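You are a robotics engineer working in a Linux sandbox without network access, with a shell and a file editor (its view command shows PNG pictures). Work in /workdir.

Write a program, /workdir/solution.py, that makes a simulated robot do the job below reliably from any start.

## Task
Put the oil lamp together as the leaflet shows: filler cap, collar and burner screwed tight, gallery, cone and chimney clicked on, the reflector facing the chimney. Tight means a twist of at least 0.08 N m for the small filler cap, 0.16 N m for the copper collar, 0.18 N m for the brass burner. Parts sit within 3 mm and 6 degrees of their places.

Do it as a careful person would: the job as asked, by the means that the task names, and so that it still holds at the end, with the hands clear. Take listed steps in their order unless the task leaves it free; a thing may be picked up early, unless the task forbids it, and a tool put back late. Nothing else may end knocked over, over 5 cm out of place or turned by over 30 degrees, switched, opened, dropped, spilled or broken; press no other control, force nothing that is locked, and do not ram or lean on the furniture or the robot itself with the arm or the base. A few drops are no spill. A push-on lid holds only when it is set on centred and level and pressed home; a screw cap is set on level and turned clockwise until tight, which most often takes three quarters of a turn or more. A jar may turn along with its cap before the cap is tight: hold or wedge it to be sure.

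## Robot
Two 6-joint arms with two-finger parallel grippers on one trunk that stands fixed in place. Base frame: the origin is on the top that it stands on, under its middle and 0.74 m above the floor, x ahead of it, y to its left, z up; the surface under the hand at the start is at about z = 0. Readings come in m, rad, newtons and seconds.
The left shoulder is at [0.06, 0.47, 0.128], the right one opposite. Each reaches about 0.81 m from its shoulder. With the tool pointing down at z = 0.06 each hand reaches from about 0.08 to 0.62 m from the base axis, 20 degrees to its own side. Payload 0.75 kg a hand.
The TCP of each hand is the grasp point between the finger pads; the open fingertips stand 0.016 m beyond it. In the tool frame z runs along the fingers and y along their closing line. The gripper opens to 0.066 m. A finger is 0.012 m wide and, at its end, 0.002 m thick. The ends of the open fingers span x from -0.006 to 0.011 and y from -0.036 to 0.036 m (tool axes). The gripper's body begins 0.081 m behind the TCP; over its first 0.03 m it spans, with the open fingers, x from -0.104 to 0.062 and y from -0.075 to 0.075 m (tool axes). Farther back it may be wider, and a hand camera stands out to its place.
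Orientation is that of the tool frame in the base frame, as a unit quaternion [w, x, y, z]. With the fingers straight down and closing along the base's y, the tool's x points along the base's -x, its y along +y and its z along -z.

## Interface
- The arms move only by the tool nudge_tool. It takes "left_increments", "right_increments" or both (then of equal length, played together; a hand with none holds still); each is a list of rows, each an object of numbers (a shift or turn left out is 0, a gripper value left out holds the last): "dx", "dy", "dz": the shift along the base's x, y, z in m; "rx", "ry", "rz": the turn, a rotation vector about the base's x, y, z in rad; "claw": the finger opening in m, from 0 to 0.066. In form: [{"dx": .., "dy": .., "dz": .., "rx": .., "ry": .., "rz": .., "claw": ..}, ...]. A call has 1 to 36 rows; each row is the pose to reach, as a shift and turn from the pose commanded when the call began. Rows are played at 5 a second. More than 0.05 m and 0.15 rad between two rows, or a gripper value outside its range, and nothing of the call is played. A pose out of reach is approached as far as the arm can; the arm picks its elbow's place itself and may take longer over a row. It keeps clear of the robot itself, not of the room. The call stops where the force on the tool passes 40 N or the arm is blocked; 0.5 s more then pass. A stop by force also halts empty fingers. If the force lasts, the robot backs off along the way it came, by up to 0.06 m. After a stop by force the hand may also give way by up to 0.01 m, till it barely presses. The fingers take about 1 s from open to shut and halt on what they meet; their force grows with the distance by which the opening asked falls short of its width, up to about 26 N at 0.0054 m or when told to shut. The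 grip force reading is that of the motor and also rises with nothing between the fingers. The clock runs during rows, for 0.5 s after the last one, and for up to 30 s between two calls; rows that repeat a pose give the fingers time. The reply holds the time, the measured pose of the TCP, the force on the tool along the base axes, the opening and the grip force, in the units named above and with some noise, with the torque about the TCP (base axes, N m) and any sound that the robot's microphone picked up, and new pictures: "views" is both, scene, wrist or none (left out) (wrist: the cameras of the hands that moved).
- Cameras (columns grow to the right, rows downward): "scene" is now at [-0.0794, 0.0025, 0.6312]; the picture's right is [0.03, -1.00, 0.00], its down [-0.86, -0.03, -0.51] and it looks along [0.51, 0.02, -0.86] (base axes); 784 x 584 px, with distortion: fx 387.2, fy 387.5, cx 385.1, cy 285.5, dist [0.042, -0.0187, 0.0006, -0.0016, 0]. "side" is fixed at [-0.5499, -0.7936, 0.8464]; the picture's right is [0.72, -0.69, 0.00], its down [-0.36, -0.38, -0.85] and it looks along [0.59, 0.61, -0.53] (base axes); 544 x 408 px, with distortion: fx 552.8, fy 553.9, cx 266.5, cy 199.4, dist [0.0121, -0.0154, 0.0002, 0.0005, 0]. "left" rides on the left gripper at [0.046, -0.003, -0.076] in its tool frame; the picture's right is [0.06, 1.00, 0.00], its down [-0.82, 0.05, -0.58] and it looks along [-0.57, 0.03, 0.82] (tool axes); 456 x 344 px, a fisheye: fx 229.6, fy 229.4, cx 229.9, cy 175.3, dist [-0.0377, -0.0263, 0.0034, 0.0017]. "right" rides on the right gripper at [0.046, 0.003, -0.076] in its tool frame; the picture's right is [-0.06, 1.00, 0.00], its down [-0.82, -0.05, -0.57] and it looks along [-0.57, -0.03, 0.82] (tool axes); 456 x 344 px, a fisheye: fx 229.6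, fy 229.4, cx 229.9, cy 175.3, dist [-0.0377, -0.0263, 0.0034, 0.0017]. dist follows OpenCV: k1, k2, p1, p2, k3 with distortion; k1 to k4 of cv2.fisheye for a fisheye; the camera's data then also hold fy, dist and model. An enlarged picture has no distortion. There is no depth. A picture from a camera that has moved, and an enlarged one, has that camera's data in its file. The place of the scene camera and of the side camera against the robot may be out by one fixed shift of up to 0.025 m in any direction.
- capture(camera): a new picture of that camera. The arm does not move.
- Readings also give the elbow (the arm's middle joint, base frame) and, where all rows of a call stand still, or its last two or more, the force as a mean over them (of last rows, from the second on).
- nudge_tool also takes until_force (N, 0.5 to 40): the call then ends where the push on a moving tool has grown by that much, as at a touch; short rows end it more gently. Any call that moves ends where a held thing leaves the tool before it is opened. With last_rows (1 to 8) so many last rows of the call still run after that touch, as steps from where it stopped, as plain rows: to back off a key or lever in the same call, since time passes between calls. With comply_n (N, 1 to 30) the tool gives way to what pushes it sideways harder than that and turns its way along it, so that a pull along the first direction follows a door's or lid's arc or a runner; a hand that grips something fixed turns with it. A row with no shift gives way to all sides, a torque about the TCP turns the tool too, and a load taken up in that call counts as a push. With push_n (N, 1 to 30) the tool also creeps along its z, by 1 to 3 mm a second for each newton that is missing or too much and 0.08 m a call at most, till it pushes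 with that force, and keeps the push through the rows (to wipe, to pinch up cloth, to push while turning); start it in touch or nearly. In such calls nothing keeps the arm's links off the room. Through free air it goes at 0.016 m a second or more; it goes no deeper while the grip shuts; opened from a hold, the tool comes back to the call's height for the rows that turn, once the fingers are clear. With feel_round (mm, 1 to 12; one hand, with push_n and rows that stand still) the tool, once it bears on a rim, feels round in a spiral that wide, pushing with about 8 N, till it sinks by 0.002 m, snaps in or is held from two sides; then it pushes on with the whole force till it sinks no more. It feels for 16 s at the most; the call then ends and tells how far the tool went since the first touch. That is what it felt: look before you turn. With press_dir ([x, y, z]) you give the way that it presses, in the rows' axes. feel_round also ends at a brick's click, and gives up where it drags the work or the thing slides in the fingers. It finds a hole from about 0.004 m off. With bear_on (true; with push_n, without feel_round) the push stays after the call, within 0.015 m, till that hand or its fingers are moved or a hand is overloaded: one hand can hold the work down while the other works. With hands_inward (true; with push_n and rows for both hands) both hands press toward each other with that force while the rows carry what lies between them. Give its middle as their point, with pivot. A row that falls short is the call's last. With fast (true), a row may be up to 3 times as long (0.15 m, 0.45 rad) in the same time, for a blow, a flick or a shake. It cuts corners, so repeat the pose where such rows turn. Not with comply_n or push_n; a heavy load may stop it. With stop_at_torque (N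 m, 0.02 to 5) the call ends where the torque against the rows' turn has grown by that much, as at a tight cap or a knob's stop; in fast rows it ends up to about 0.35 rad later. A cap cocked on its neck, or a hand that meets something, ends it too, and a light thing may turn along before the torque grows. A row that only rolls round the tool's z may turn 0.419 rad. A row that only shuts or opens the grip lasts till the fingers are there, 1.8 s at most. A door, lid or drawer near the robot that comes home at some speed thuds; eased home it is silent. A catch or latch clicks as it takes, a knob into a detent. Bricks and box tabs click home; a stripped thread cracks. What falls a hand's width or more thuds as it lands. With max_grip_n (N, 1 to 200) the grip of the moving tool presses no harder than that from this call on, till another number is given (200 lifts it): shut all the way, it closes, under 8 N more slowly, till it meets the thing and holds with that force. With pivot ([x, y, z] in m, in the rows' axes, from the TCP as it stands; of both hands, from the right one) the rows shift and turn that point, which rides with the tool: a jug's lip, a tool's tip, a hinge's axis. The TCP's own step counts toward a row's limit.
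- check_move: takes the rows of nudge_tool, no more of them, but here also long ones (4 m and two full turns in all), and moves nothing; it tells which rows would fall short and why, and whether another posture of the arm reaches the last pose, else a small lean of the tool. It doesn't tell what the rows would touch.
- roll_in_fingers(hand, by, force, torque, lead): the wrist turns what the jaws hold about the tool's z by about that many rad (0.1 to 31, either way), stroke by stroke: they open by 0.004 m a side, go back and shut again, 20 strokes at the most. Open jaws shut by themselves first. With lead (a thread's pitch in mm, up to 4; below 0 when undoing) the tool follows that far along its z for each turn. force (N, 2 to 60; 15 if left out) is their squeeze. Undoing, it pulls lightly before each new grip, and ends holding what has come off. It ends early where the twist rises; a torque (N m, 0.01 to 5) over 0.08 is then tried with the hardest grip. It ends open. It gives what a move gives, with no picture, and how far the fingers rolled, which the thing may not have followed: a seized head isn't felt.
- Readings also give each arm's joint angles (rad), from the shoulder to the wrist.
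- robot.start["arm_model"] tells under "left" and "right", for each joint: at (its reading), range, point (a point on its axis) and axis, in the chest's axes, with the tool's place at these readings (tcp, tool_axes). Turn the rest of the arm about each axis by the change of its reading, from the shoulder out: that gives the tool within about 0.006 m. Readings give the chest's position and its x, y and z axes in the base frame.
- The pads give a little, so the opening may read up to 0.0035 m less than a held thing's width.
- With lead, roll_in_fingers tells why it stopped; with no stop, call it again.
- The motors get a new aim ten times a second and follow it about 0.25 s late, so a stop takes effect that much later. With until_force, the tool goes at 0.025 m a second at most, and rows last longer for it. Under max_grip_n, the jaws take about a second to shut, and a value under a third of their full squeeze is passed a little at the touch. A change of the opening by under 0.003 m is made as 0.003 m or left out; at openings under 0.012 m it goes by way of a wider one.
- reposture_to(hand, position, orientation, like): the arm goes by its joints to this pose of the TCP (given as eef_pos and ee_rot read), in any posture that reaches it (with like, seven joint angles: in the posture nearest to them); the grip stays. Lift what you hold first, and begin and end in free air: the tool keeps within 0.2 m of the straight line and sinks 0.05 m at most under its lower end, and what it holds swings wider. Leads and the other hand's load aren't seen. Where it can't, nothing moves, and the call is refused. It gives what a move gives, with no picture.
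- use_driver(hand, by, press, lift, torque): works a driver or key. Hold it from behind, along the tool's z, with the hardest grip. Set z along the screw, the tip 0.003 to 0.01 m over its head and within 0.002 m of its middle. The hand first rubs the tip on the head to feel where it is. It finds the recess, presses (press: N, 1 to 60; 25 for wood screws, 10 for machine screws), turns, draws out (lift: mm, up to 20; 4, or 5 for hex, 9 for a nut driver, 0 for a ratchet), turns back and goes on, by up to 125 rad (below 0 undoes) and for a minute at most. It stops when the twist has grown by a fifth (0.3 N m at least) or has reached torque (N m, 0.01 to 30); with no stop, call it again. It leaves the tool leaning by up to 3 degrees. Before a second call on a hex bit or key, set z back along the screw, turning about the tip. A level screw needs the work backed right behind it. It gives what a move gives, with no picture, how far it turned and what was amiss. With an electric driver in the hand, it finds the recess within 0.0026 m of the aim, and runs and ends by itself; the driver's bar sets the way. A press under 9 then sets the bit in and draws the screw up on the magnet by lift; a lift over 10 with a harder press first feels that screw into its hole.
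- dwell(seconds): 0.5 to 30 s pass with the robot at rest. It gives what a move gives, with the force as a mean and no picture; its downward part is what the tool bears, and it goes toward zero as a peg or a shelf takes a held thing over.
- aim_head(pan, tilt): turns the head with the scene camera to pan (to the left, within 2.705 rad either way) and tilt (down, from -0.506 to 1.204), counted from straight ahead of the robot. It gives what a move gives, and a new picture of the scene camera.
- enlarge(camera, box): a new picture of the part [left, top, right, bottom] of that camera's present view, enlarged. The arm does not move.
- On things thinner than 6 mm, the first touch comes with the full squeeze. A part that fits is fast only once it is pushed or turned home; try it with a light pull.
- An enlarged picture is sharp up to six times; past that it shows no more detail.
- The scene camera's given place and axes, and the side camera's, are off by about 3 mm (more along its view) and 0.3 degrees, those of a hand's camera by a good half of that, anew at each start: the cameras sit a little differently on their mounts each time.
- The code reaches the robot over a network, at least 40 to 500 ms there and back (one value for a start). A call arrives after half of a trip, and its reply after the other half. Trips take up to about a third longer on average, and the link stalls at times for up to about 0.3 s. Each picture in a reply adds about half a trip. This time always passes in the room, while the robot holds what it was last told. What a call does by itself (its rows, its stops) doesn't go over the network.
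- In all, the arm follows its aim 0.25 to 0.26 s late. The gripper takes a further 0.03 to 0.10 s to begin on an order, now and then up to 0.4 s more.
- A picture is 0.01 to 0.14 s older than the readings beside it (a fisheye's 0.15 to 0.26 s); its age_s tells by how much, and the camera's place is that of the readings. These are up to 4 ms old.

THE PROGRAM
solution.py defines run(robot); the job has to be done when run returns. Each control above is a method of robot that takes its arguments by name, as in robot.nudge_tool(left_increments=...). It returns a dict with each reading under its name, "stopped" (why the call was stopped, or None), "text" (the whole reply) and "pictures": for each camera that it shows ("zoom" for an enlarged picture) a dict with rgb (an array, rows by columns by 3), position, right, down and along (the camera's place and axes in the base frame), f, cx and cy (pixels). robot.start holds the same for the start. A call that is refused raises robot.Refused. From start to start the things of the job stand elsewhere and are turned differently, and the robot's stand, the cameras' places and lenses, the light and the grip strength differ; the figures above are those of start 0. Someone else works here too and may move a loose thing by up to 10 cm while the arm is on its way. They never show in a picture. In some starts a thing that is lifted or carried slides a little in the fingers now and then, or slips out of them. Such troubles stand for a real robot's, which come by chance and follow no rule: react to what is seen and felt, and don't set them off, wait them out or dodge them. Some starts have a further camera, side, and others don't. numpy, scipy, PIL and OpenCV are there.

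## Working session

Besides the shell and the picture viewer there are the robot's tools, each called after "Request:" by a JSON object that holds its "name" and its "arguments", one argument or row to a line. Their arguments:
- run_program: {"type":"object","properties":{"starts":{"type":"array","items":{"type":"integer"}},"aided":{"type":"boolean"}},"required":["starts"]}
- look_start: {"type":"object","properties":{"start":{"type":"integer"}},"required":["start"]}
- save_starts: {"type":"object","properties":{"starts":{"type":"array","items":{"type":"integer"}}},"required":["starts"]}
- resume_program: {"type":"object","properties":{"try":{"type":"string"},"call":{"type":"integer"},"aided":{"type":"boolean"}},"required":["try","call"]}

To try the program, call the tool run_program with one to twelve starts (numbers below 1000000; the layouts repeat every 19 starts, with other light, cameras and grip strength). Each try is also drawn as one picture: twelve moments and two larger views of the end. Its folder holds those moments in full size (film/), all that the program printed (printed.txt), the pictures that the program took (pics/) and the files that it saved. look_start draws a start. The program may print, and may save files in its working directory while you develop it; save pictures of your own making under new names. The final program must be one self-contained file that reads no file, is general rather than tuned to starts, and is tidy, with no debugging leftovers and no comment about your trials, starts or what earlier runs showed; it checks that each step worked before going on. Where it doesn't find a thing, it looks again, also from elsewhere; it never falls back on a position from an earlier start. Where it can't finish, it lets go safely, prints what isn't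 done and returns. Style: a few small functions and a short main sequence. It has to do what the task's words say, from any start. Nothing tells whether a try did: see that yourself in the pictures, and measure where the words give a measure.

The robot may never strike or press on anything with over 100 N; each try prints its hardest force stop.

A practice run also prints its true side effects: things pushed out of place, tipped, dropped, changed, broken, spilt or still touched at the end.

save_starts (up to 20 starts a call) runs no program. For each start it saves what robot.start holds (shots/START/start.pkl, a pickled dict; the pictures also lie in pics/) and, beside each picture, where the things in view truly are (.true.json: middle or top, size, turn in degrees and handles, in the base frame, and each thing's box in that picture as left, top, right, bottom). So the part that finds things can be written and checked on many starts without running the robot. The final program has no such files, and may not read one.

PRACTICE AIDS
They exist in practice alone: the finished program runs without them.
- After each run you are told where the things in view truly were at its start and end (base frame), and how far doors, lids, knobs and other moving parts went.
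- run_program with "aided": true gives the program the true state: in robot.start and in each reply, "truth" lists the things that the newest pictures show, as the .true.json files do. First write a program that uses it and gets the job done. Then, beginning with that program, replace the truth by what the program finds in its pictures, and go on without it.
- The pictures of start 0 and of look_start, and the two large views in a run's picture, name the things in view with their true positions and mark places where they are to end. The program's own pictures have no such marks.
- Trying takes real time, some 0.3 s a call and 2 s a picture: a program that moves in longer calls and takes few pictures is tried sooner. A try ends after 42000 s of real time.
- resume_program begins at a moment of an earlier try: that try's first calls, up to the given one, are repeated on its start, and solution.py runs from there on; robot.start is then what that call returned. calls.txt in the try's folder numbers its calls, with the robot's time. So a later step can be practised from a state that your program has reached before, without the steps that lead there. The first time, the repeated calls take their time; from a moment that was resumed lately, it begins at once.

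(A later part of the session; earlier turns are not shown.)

View /workdir/v/m1.png

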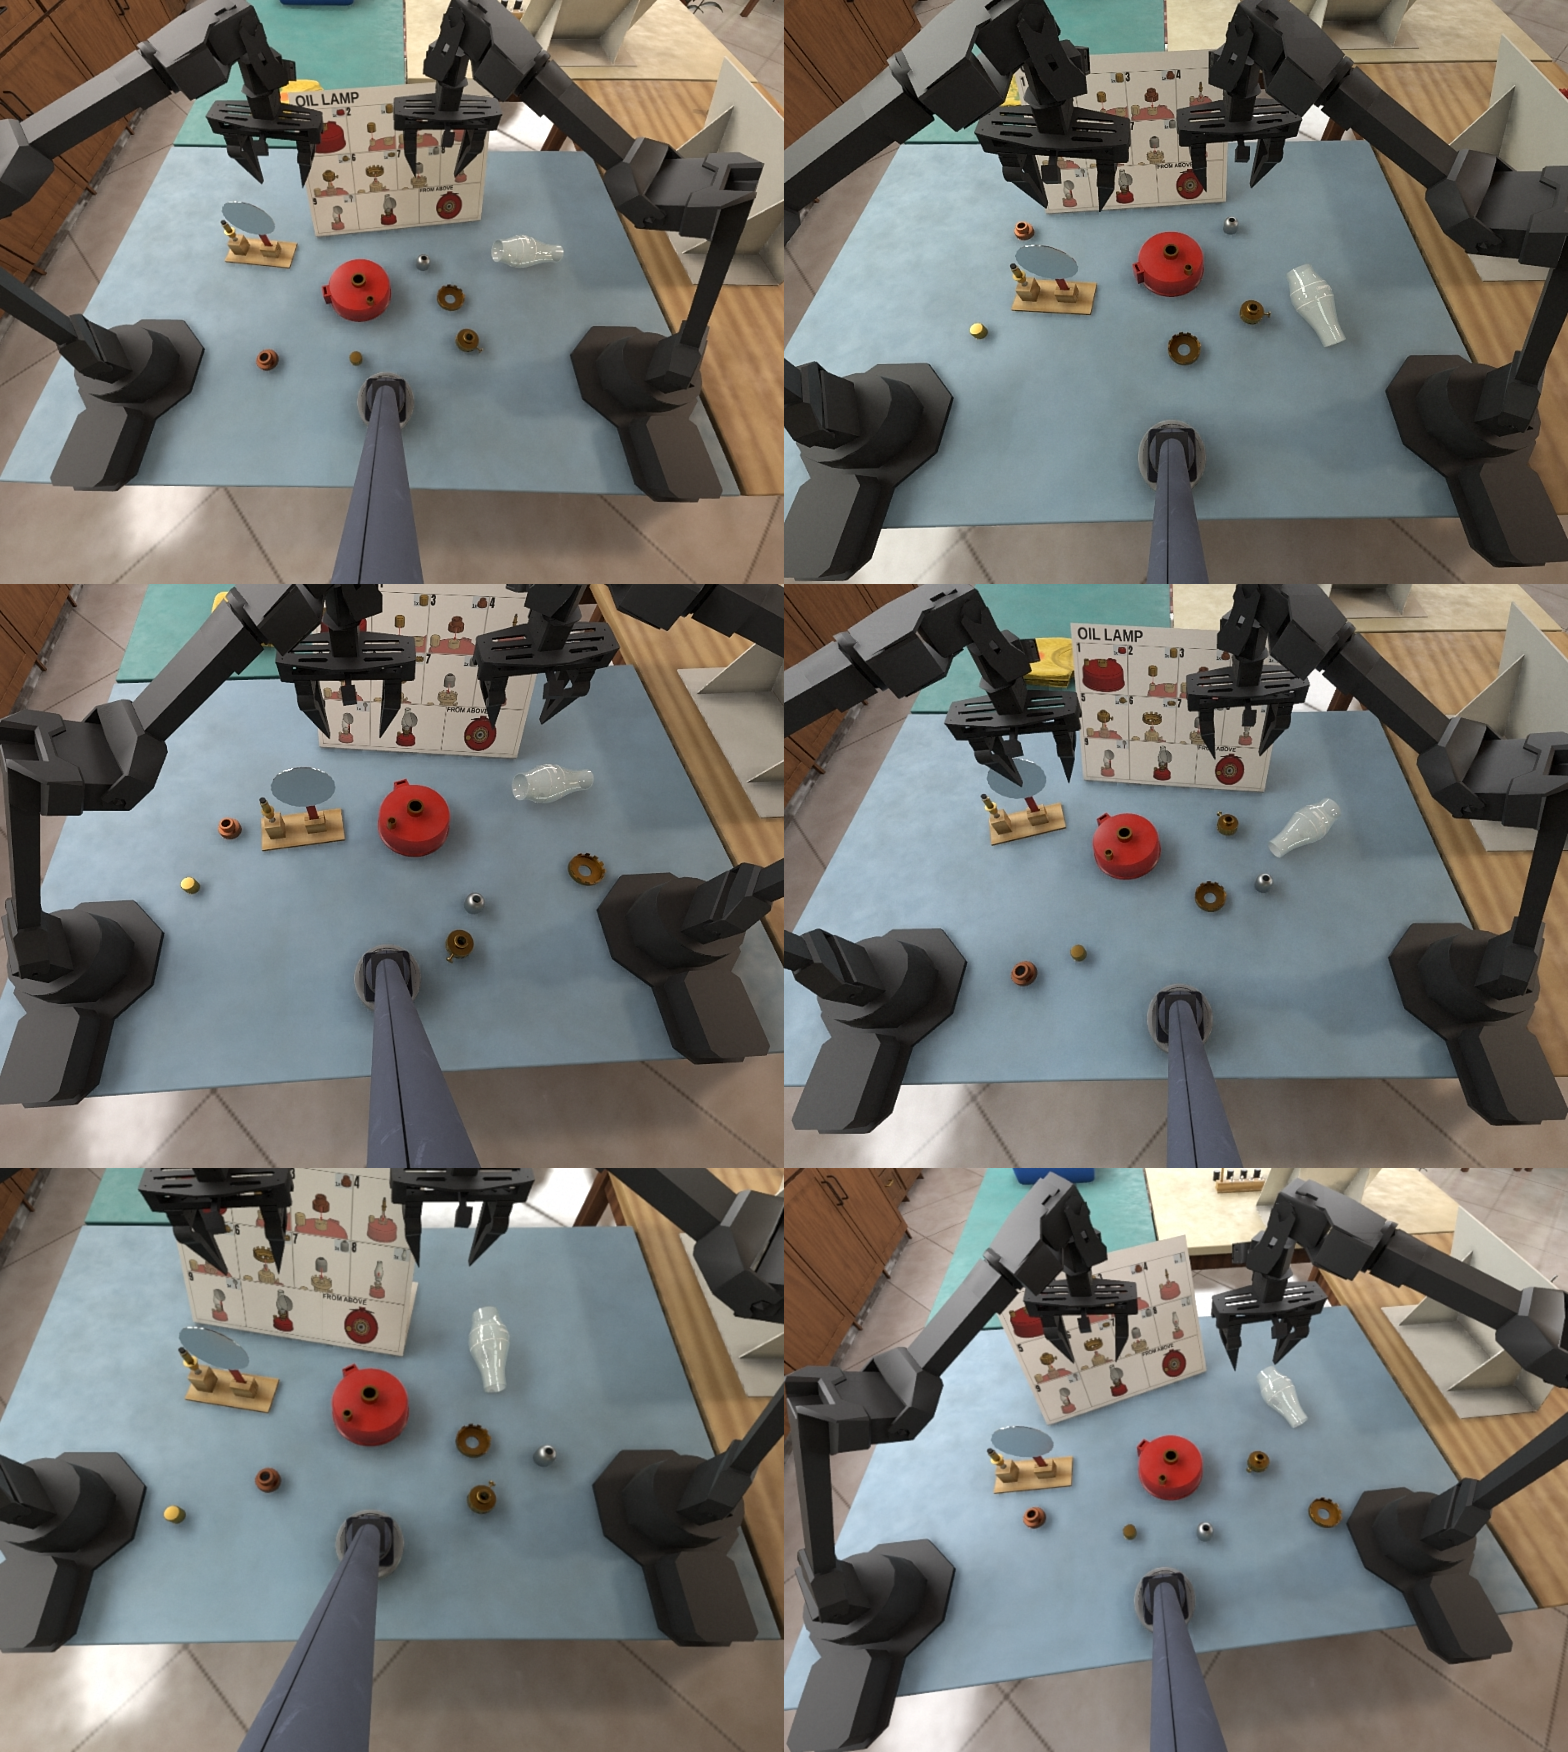

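View /workdir/v/m2.png

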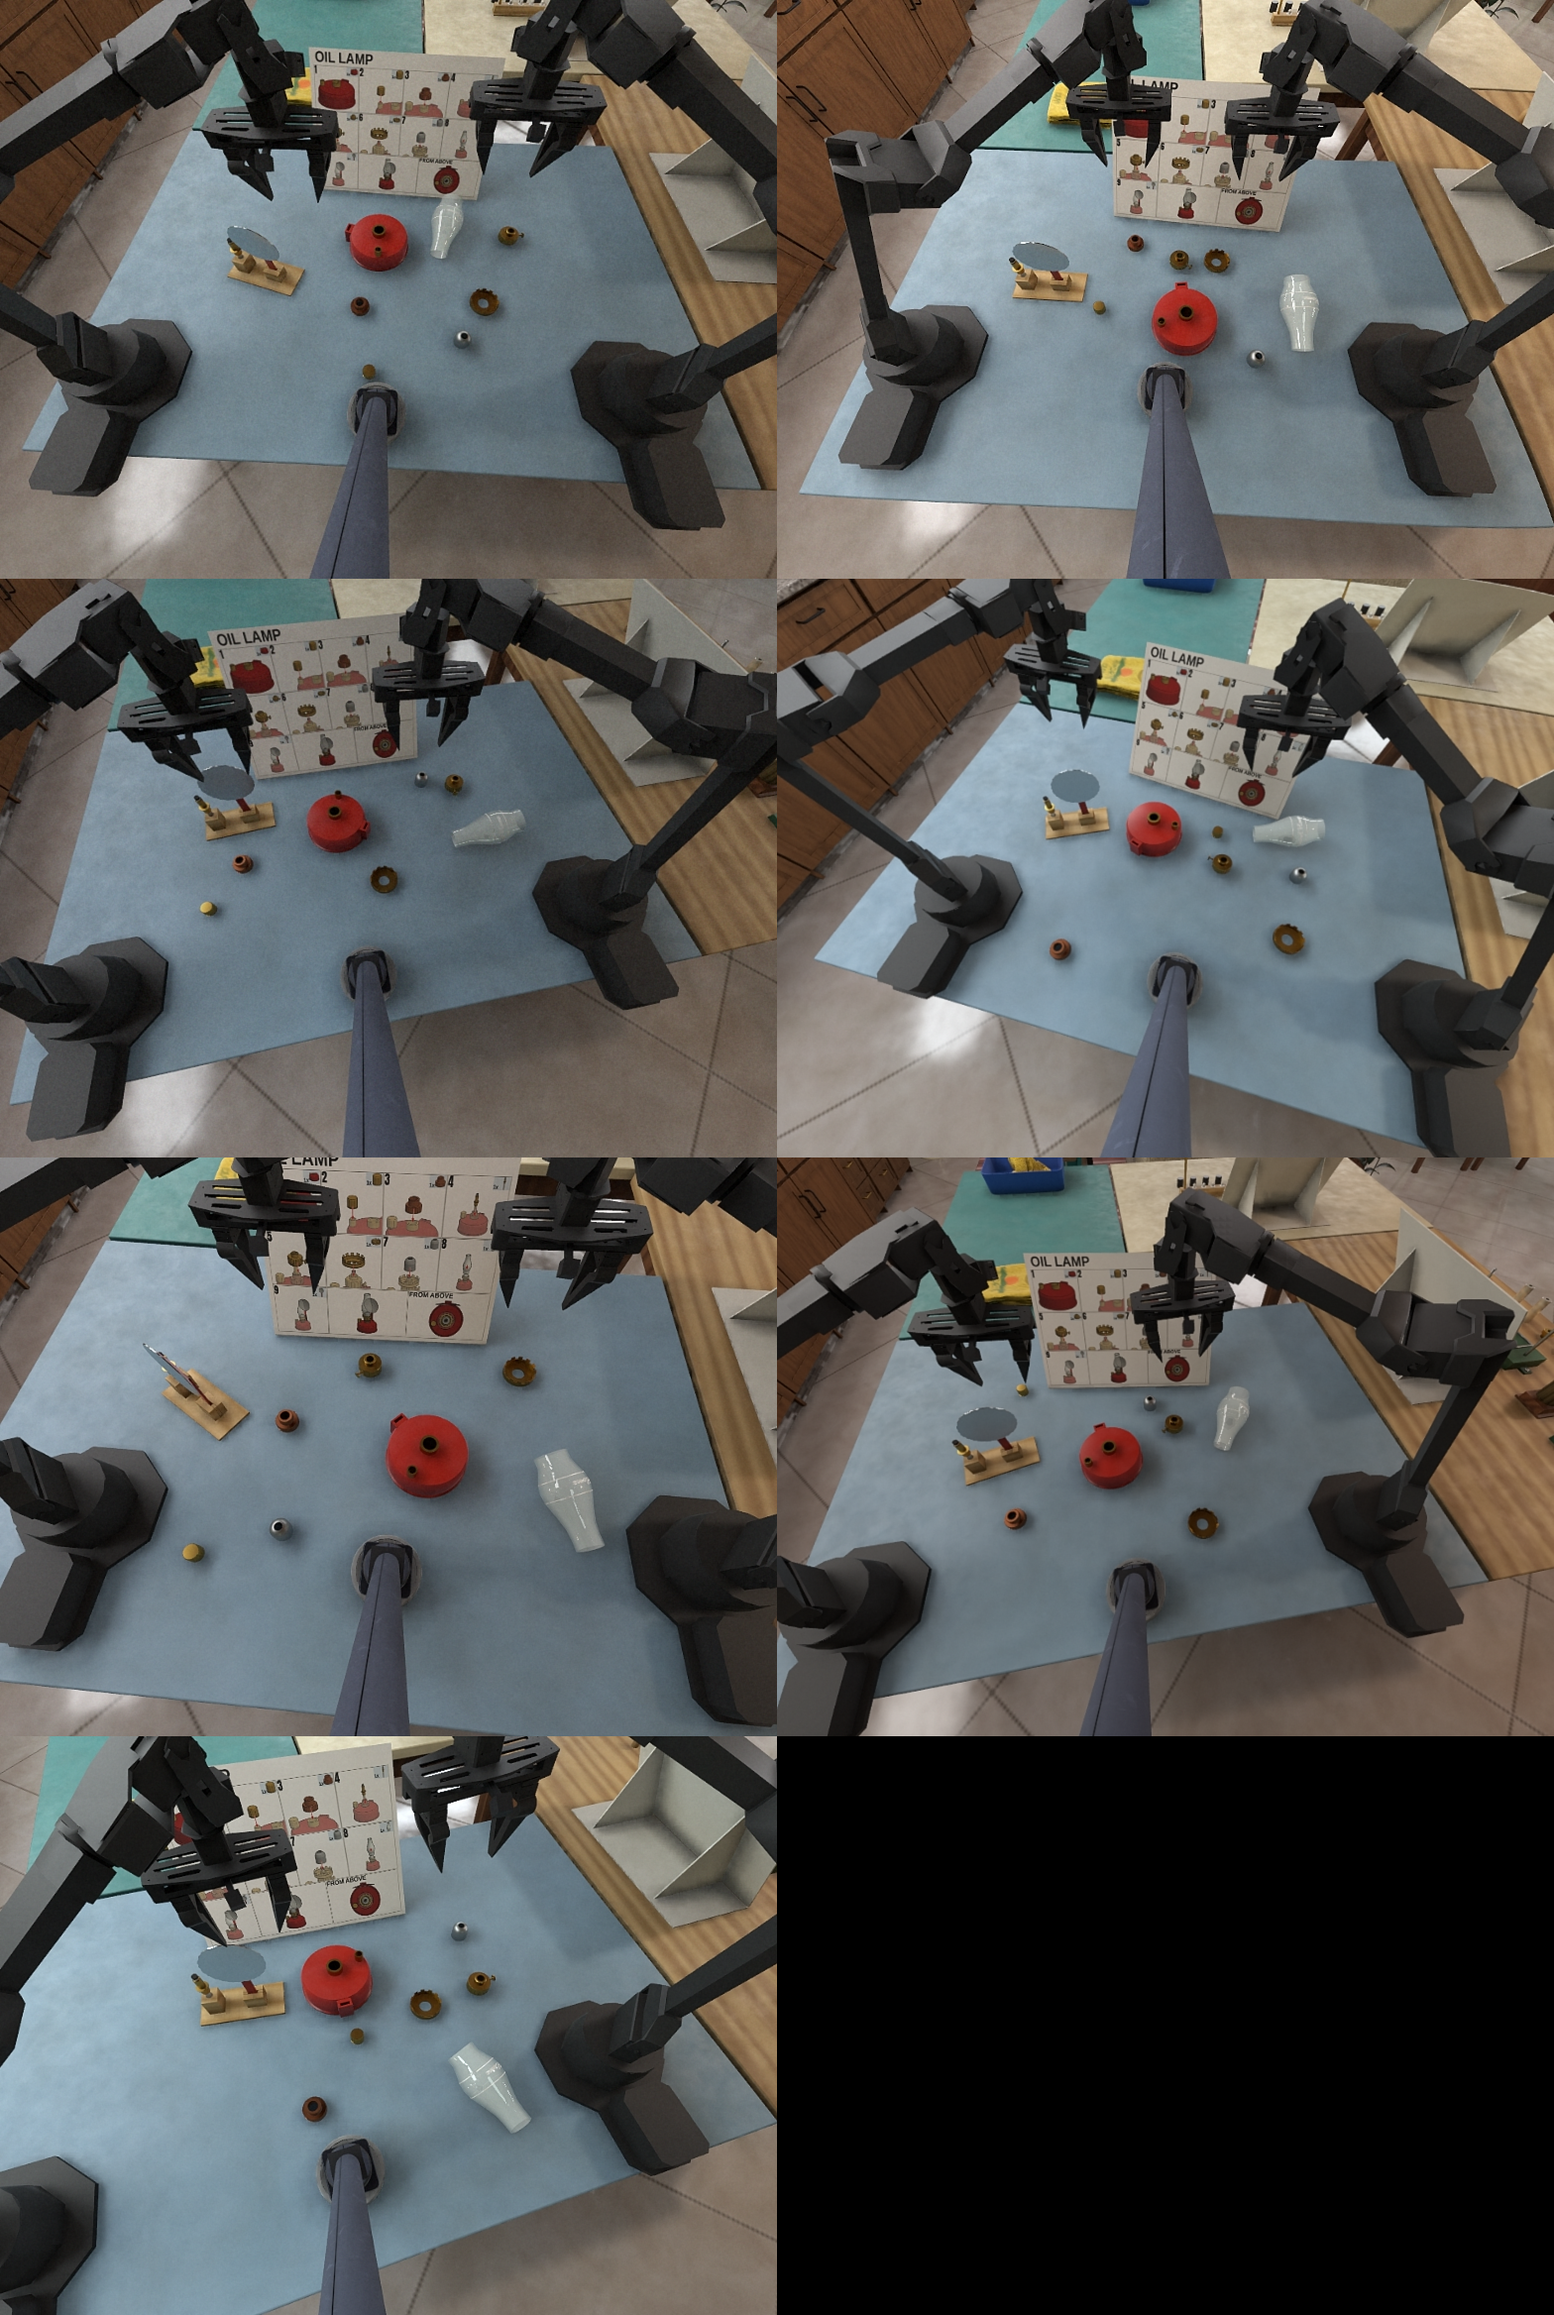

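```bash
cd /workdir; cat > solution.py <<'E'
import json, numpy as np
from PIL import Image
def run(robot):
    print(json.dumps(robot.start.get('truth'), default=str))
    boxes={'l1':[190,40,310,130],'l2':[300,45,430,140],'l3':[200,105,320,190],'l4':[300,110,425,200],'l5':[220,155,330,225],'l6':[310,155,420,225],
     'fount':[275,250,400,345],'holder':[190,175,310,270],'burner':[305,220,390,260],'chim':[385,205,490,295],'collar':[170,250,280,305],'cone':[455,300,495,330]}
    for n,b in boxes.items():
        r=robot.enlarge(camera='scene',box=b)
        p=r['pictures']['zoom']
        print(n,p['rgb'].shape,{k:v for k,v in p.items() if k!='rgb'}, r['time_s'])
        Image.fromarray(p['rgb']).save(n+'.png')
    print(r['text'])
E
```

```text
(no output)
```

Request:
{"name": "run_program", "arguments": {
  "starts": [1],
  "aided": true
}}

```text
start 1: the program crashed; ended at 1 s after 1 calls; force stops 0; side effects: none; picture: runs/002_start1/film.png
truly, at the start (base frame, m): lamp fount middle [0.161, 0.088, 0.033], turned -124.0 degrees; lamp wick middle [0.299, 0.33, 0.056], turned -80.0 degrees; tin reflector middle [0.305, 0.256, 0.097], turned -80.0 degrees; small filler cap middle [0.184, 0.238, 0.01], turned 98.0 degrees; copper collar middle [0.231, 0.407, 0.013], turned 95.0 degrees; brass burner middle [0.301, 0.112, 0.017], turned -95.0 degrees; pronged gallery middle [0.312, 0.014, 0.007], turned -3.0 degrees; flame cone middle [0.121, -0.197, 0.016], turned -158.0 degrees; glass chimney middle [0.259, -0.123, 0.034], turned -170.0 degrees; wick holder middle [0.307, 0.285, 0.023], turned -80.0 degrees; leaflet middle [0.492, 0.126, 0.133], turned -94.0 degrees; leaflet middle [0.43, -0.731, 0.133], turned 0.0 degrees
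truly, at the end (base frame, m): lamp fount middle [0.161, 0.088, 0.033], turned -124.0 degrees; lamp wick middle [0.299, 0.33, 0.056], turned -80.0 degrees; tin reflector middle [0.305, 0.256, 0.097], turned -80.0 degrees; small filler cap middle [0.184, 0.238, 0.01], turned 98.0 degrees; copper collar middle [0.231, 0.407, 0.013], turned 95.0 degrees; brass burner middle [0.301, 0.112, 0.017], turned -95.0 degrees; pronged gallery middle [0.312, 0.014, 0.007], turned -3.0 degrees; flame cone middle [0.121, -0.197, 0.016], turned -158.0 degrees; glass chimney middle [0.259, -0.123, 0.034], turned -170.0 degrees; wick holder middle [0.307, 0.285, 0.023], turned -80.0 degrees; leaflet middle [0.492, 0.126, 0.133], turned -94.0 degrees; leaflet middle [0.43, -0.731, 0.133], turned 0.0 degrees
[{"name": "lamp fount", "centre": [0.161, 0.088, 0.033], "size": [0.138, 0.147, 0.066], "yaw": -124.0, "tilt": 0, "foot_top_z": [0.0, 0.066]}, {"name": "lamp wick", "centre": [0.299, 0.33, 0.056], "size": [0.022, 0.022, 0.101], "yaw": -80.0, "tilt": 0, "foot_top_z": [0.005, 0.106]}, {"name": "tin reflector", "centre": [0.305, 0.256, 0.097], "size": [0.1, 0.013, 0.185], "yaw": -80.0, "tilt": 2, "foot_top_z": [0.005, 0.19]}, {"name": "small filler cap", "centre": [0.184, 0.238, 0.01], "size": [0.025, 0.025, 0.02], "yaw": 98.0, "tilt": 0, "foot_top_z": [0.0, 0.021]}, {"name": "copper collar", "centre": [0.231, 0.407, 0.013], "size": [0.04, 0.04, 0.026], "yaw": 95.0, "tilt": 0, "foot_top_z": [0.0, 0.026]}, {"name": "brass burner", "centre": [0.301, 0.112, 0.017], "size": [0.056, 0.044, 0.033], "yaw": -95.0, "tilt": 0, "foot_top_z": [0.0, 0.033]}, {"name": "pronged gallery", "centre": [0.312, 0.014, 0.007], "size": [0.06, 0.06, 0.013], "yaw": -3.0, "tilt": 0, "foot_top_z": [0.0, 0.013]},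 {"name": "flame cone", "centre": [0.121, -0.197, 0.016], "size": [0.032, 0.032, 0.031], "yaw": -158.0, "tilt": 0, "foot_top_z": [0.0, 0.031]}, {"name": "glass chimney", "centre": [0.259, -0.123, 0.034], "size": [0.075, 0.075, 0.15], "yaw": -170.0, "tilt": 100, "foot_top_z": [-0.017, 0.084]}, {"name": "wick holder", "centre": [0.307, 0.285, 0.023], "size": [0.155, 0.072, 0.045], "yaw": -80.0, "tilt": 0, "foot_top_z": [0.0, 0.045]}, {"name": "leaflet", "centre": [0.492, 0.126, 0.133], "size": [0.42, 0.193, 0.265], "yaw": -94.0, "tilt": 0, "foot_top_z": [0.0, 0.265]}, {"name": "leaflet", "centre": [0.43, -0.731, 0.133], "size": [0.42, 0.193, 0.265], "yaw": 0.0, "tilt": 0, "foot_top_z": [0.0, 0.265]}]
Traceback (most recent call last):
  File "solution.py", line 10, in run
    print(n,p['rgb'].shape,{k:v for k,v in p.items() if k!='rgb'}, r['time_s'])
                                                                   ~^^^^^^^^^^
KeyError: 'time_s'
```

```bash
cd /workdir; sed -i "s/, r\['time_s'\])/, list(r))/" solution.py; ls -R runs
```

```text
runs:
002_start1

runs/002_start1:
calls.txt
film
film.png
pics
printed.txt
solution.py

runs/002_start1/film:
00_0s.png
01_0s.png
02_0s.png
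03_0s.png
04_0s.png
05_0s.png
06_1s.png
07_1s.png
08_1s.png
09_1s.png
10_1s.png
11_1s.png

runs/002_start1/pics:
000_left.json
000_left.png
000_right.json
000_right.png
000_scene.json
000_scene.png
000_side.json
000_side.png
001_zoom.json
001_zoom.png
```

Request:
{"name": "run_program", "arguments": {
  "starts": [1]
}}

```text
start 1: the program ran to its end; ended at 11 s after 12 calls; force stops 0; side effects: none; picture: runs/003_start1/film.png
truly, at the start (base frame, m): lamp fount middle [0.161, 0.088, 0.033], turned -124.0 degrees; lamp wick middle [0.299, 0.33, 0.056], turned -80.0 degrees; tin reflector middle [0.305, 0.256, 0.097], turned -80.0 degrees; small filler cap middle [0.184, 0.238, 0.01], turned 98.0 degrees; copper collar middle [0.231, 0.407, 0.013], turned 95.0 degrees; brass burner middle [0.301, 0.112, 0.017], turned -95.0 degrees; pronged gallery middle [0.312, 0.014, 0.007], turned -3.0 degrees; flame cone middle [0.121, -0.197, 0.016], turned -158.0 degrees; glass chimney middle [0.259, -0.123, 0.034], turned -170.0 degrees; wick holder middle [0.307, 0.285, 0.023], turned -80.0 degrees; leaflet middle [0.492, 0.126, 0.133], turned -94.0 degrees; leaflet middle [0.43, -0.731, 0.133], turned 0.0 degrees
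truly, at the end (base frame, m): lamp fount middle [0.161, 0.088, 0.033], turned -124.0 degrees; lamp wick middle [0.299, 0.33, 0.056], turned -80.0 degrees; tin reflector middle [0.305, 0.256, 0.097], turned -80.0 degrees; small filler cap middle [0.184, 0.238, 0.01], turned 98.0 degrees; copper collar middle [0.231, 0.407, 0.013], turned 95.0 degrees; brass burner middle [0.301, 0.112, 0.017], turned -95.0 degrees; pronged gallery middle [0.312, 0.014, 0.007], turned -3.0 degrees; flame cone middle [0.121, -0.197, 0.016], turned -158.0 degrees; glass chimney middle [0.259, -0.123, 0.034], turned -170.0 degrees; wick holder middle [0.307, 0.285, 0.023], turned -80.0 degrees; leaflet middle [0.492, 0.126, 0.133], turned -94.0 degrees; leaflet middle [0.43, -0.731, 0.133], turned 0.0 degrees
n', 'pictures']
l6 (585, 784, 3) {'position': array([-8.930e-02, -6.000e-04,  6.229e-01]), 'right': array([-0.0072, -1.    ,  0.    ]), 'down': array([-0.9087,  0.0066, -0.4174]), 'along': array([ 0.4174, -0.003 , -0.9087]), 'f': 2251.8, 'cx': 534.6, 'cy': 971.3, 'age_s': 0.035} ['stopped', 'text', '7.16 times; it has an f, cx and cy of its own', 'pictures']
fount (585, 784, 3) {'position': array([-8.930e-02, -6.000e-04,  6.229e-01]), 'right': array([-0.0072, -1.    ,  0.    ]), 'down': array([-0.9087,  0.0066, -0.4174]), 'along': array([ 0.4174, -0.003 , -0.9087]), 'f': 1941.8, 'cx': 683.5, 'cy': 218.5, 'age_s': 0.049} ['stopped', 'text', '6.17 times; it has an f, cx and cy of its own', 'pictures']
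holder (585, 784, 3) {'position': array([-8.930e-02, -6.000e-04,  6.229e-01]), 'right': array([-0.0072, -1.    ,  0.    ]), 'down': array([-0.9087,  0.0066, -0.4174]), 'along': array([ 0.4174, -0.003 , -0.9087]), 'f': 1950.4, 'cx': 1217.8, 'cy': 679.6, 'age_s': 0.02} ['stopped', 'text', '6.20 times; it has an f, cx and cy of its own', 'pictures']
burner (585, 784, 3) {'position': array([-8.930e-02, -6.000e-04,  6.229e-01]), 'right': array([-0.0072, -1.    ,  0.    ]), 'down': array([-0.9087,  0.0066, -0.4174]), 'along': array([ 0.4174, -0.003 , -0.9087]), 'f': 2912.4, 'cx': 738.5, 'cy': 712.1, 'age_s': 0.033} ['stopped', 'text', '9.25 times; it has an f, cx and cy of its own', 'pictures']
chim (585, 784, 3) {'position': array([-8.930e-02, -6.000e-04,  6.229e-01]), 'right': array([-0.0072, -1.    ,  0.    ]), 'down': array([-0.9087,  0.0066, -0.4174]), 'along': array([ 0.4174, -0.003 , -0.9087]), 'f': 2051.6, 'cx': 51.3, 'cy': 523.0, 'age_s': 0.044} ['stopped', 'text', '6.52 times; it has an f, cx and cy of its own', 'pictures']
collar (585, 784, 3) {'position': array([-8.930e-02, -6.000e-04,  6.229e-01]), 'right': array([-0.0072, -1.    ,  0.    ]), 'down': array([-0.9087,  0.0066, -0.4174]), 'along': array([ 0.4174, -0.003 , -0.9087]), 'f': 2310.6, 'cx': 1550.6, 'cy': 350.6, 'age_s': 0.025} ['stopped', 'text', '7.34 times; it has an f, cx and cy of its own', 'pictures']
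cone (585, 784, 3) {'position': array([-8.930e-02, -6.000e-04,  6.229e-01]), 'right': array([-0.0072, -1.    ,  0.    ]), 'down': array([-0.9087,  0.0066, -0.4174]), 'along': array([ 0.4174, -0.003 , -0.9087]), 'f': 4784.0, 'cx': -971.1, 'cy': -153.7, 'age_s': 0.045} ['stopped', 'text', '15.20 times; it has an f, cx and cy of its own', 'pictures']
15.20 times; it has an f, cx and cy of its own
```

```bash
cd /workdir; ls runs/003_start1; cat > mont.py <<'E'
import sys
from PIL import Image
def mont(files,out,cols=2,scale=1.0):
    ims=[Image.open(f).convert('RGB') if isinstance(f,str) else (f if isinstance(f,Image.Image) else Image.fromarray(f)) for f in files]
    if scale!=1: ims=[i.resize((int(i.width*scale),int(i.height*scale)),Image.LANCZOS) for i in ims]
    w=max(i.width for i in ims);h=max(i.height for i in ims)
    W=Image.new('RGB',(w*cols,h*((len(ims)+cols-1)//cols)))
    for k,i in enumerate(ims): W.paste(i,((k%cols)*w,(k//cols)*h))
    W.save(out)
if __name__=='__main__':
    mont(sys.argv[4:],sys.argv[1],int(sys.argv[2]),float(sys.argv[3]))
E
R=runs/003_start1; python3 mont.py v/a.png 2 1 $R/l?.png; python3 mont.py v/b.png 2 1 $R/{fount,holder,burner,chim,collar,cone}.png
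```

```text
burner.png
calls.txt
chim.png
collar.png
cone.png
film
film.png
fount.png
holder.png
l1.png
l2.png
l3.png
l4.png
l5.png
l6.png
pics
printed.txt
solution.py
```

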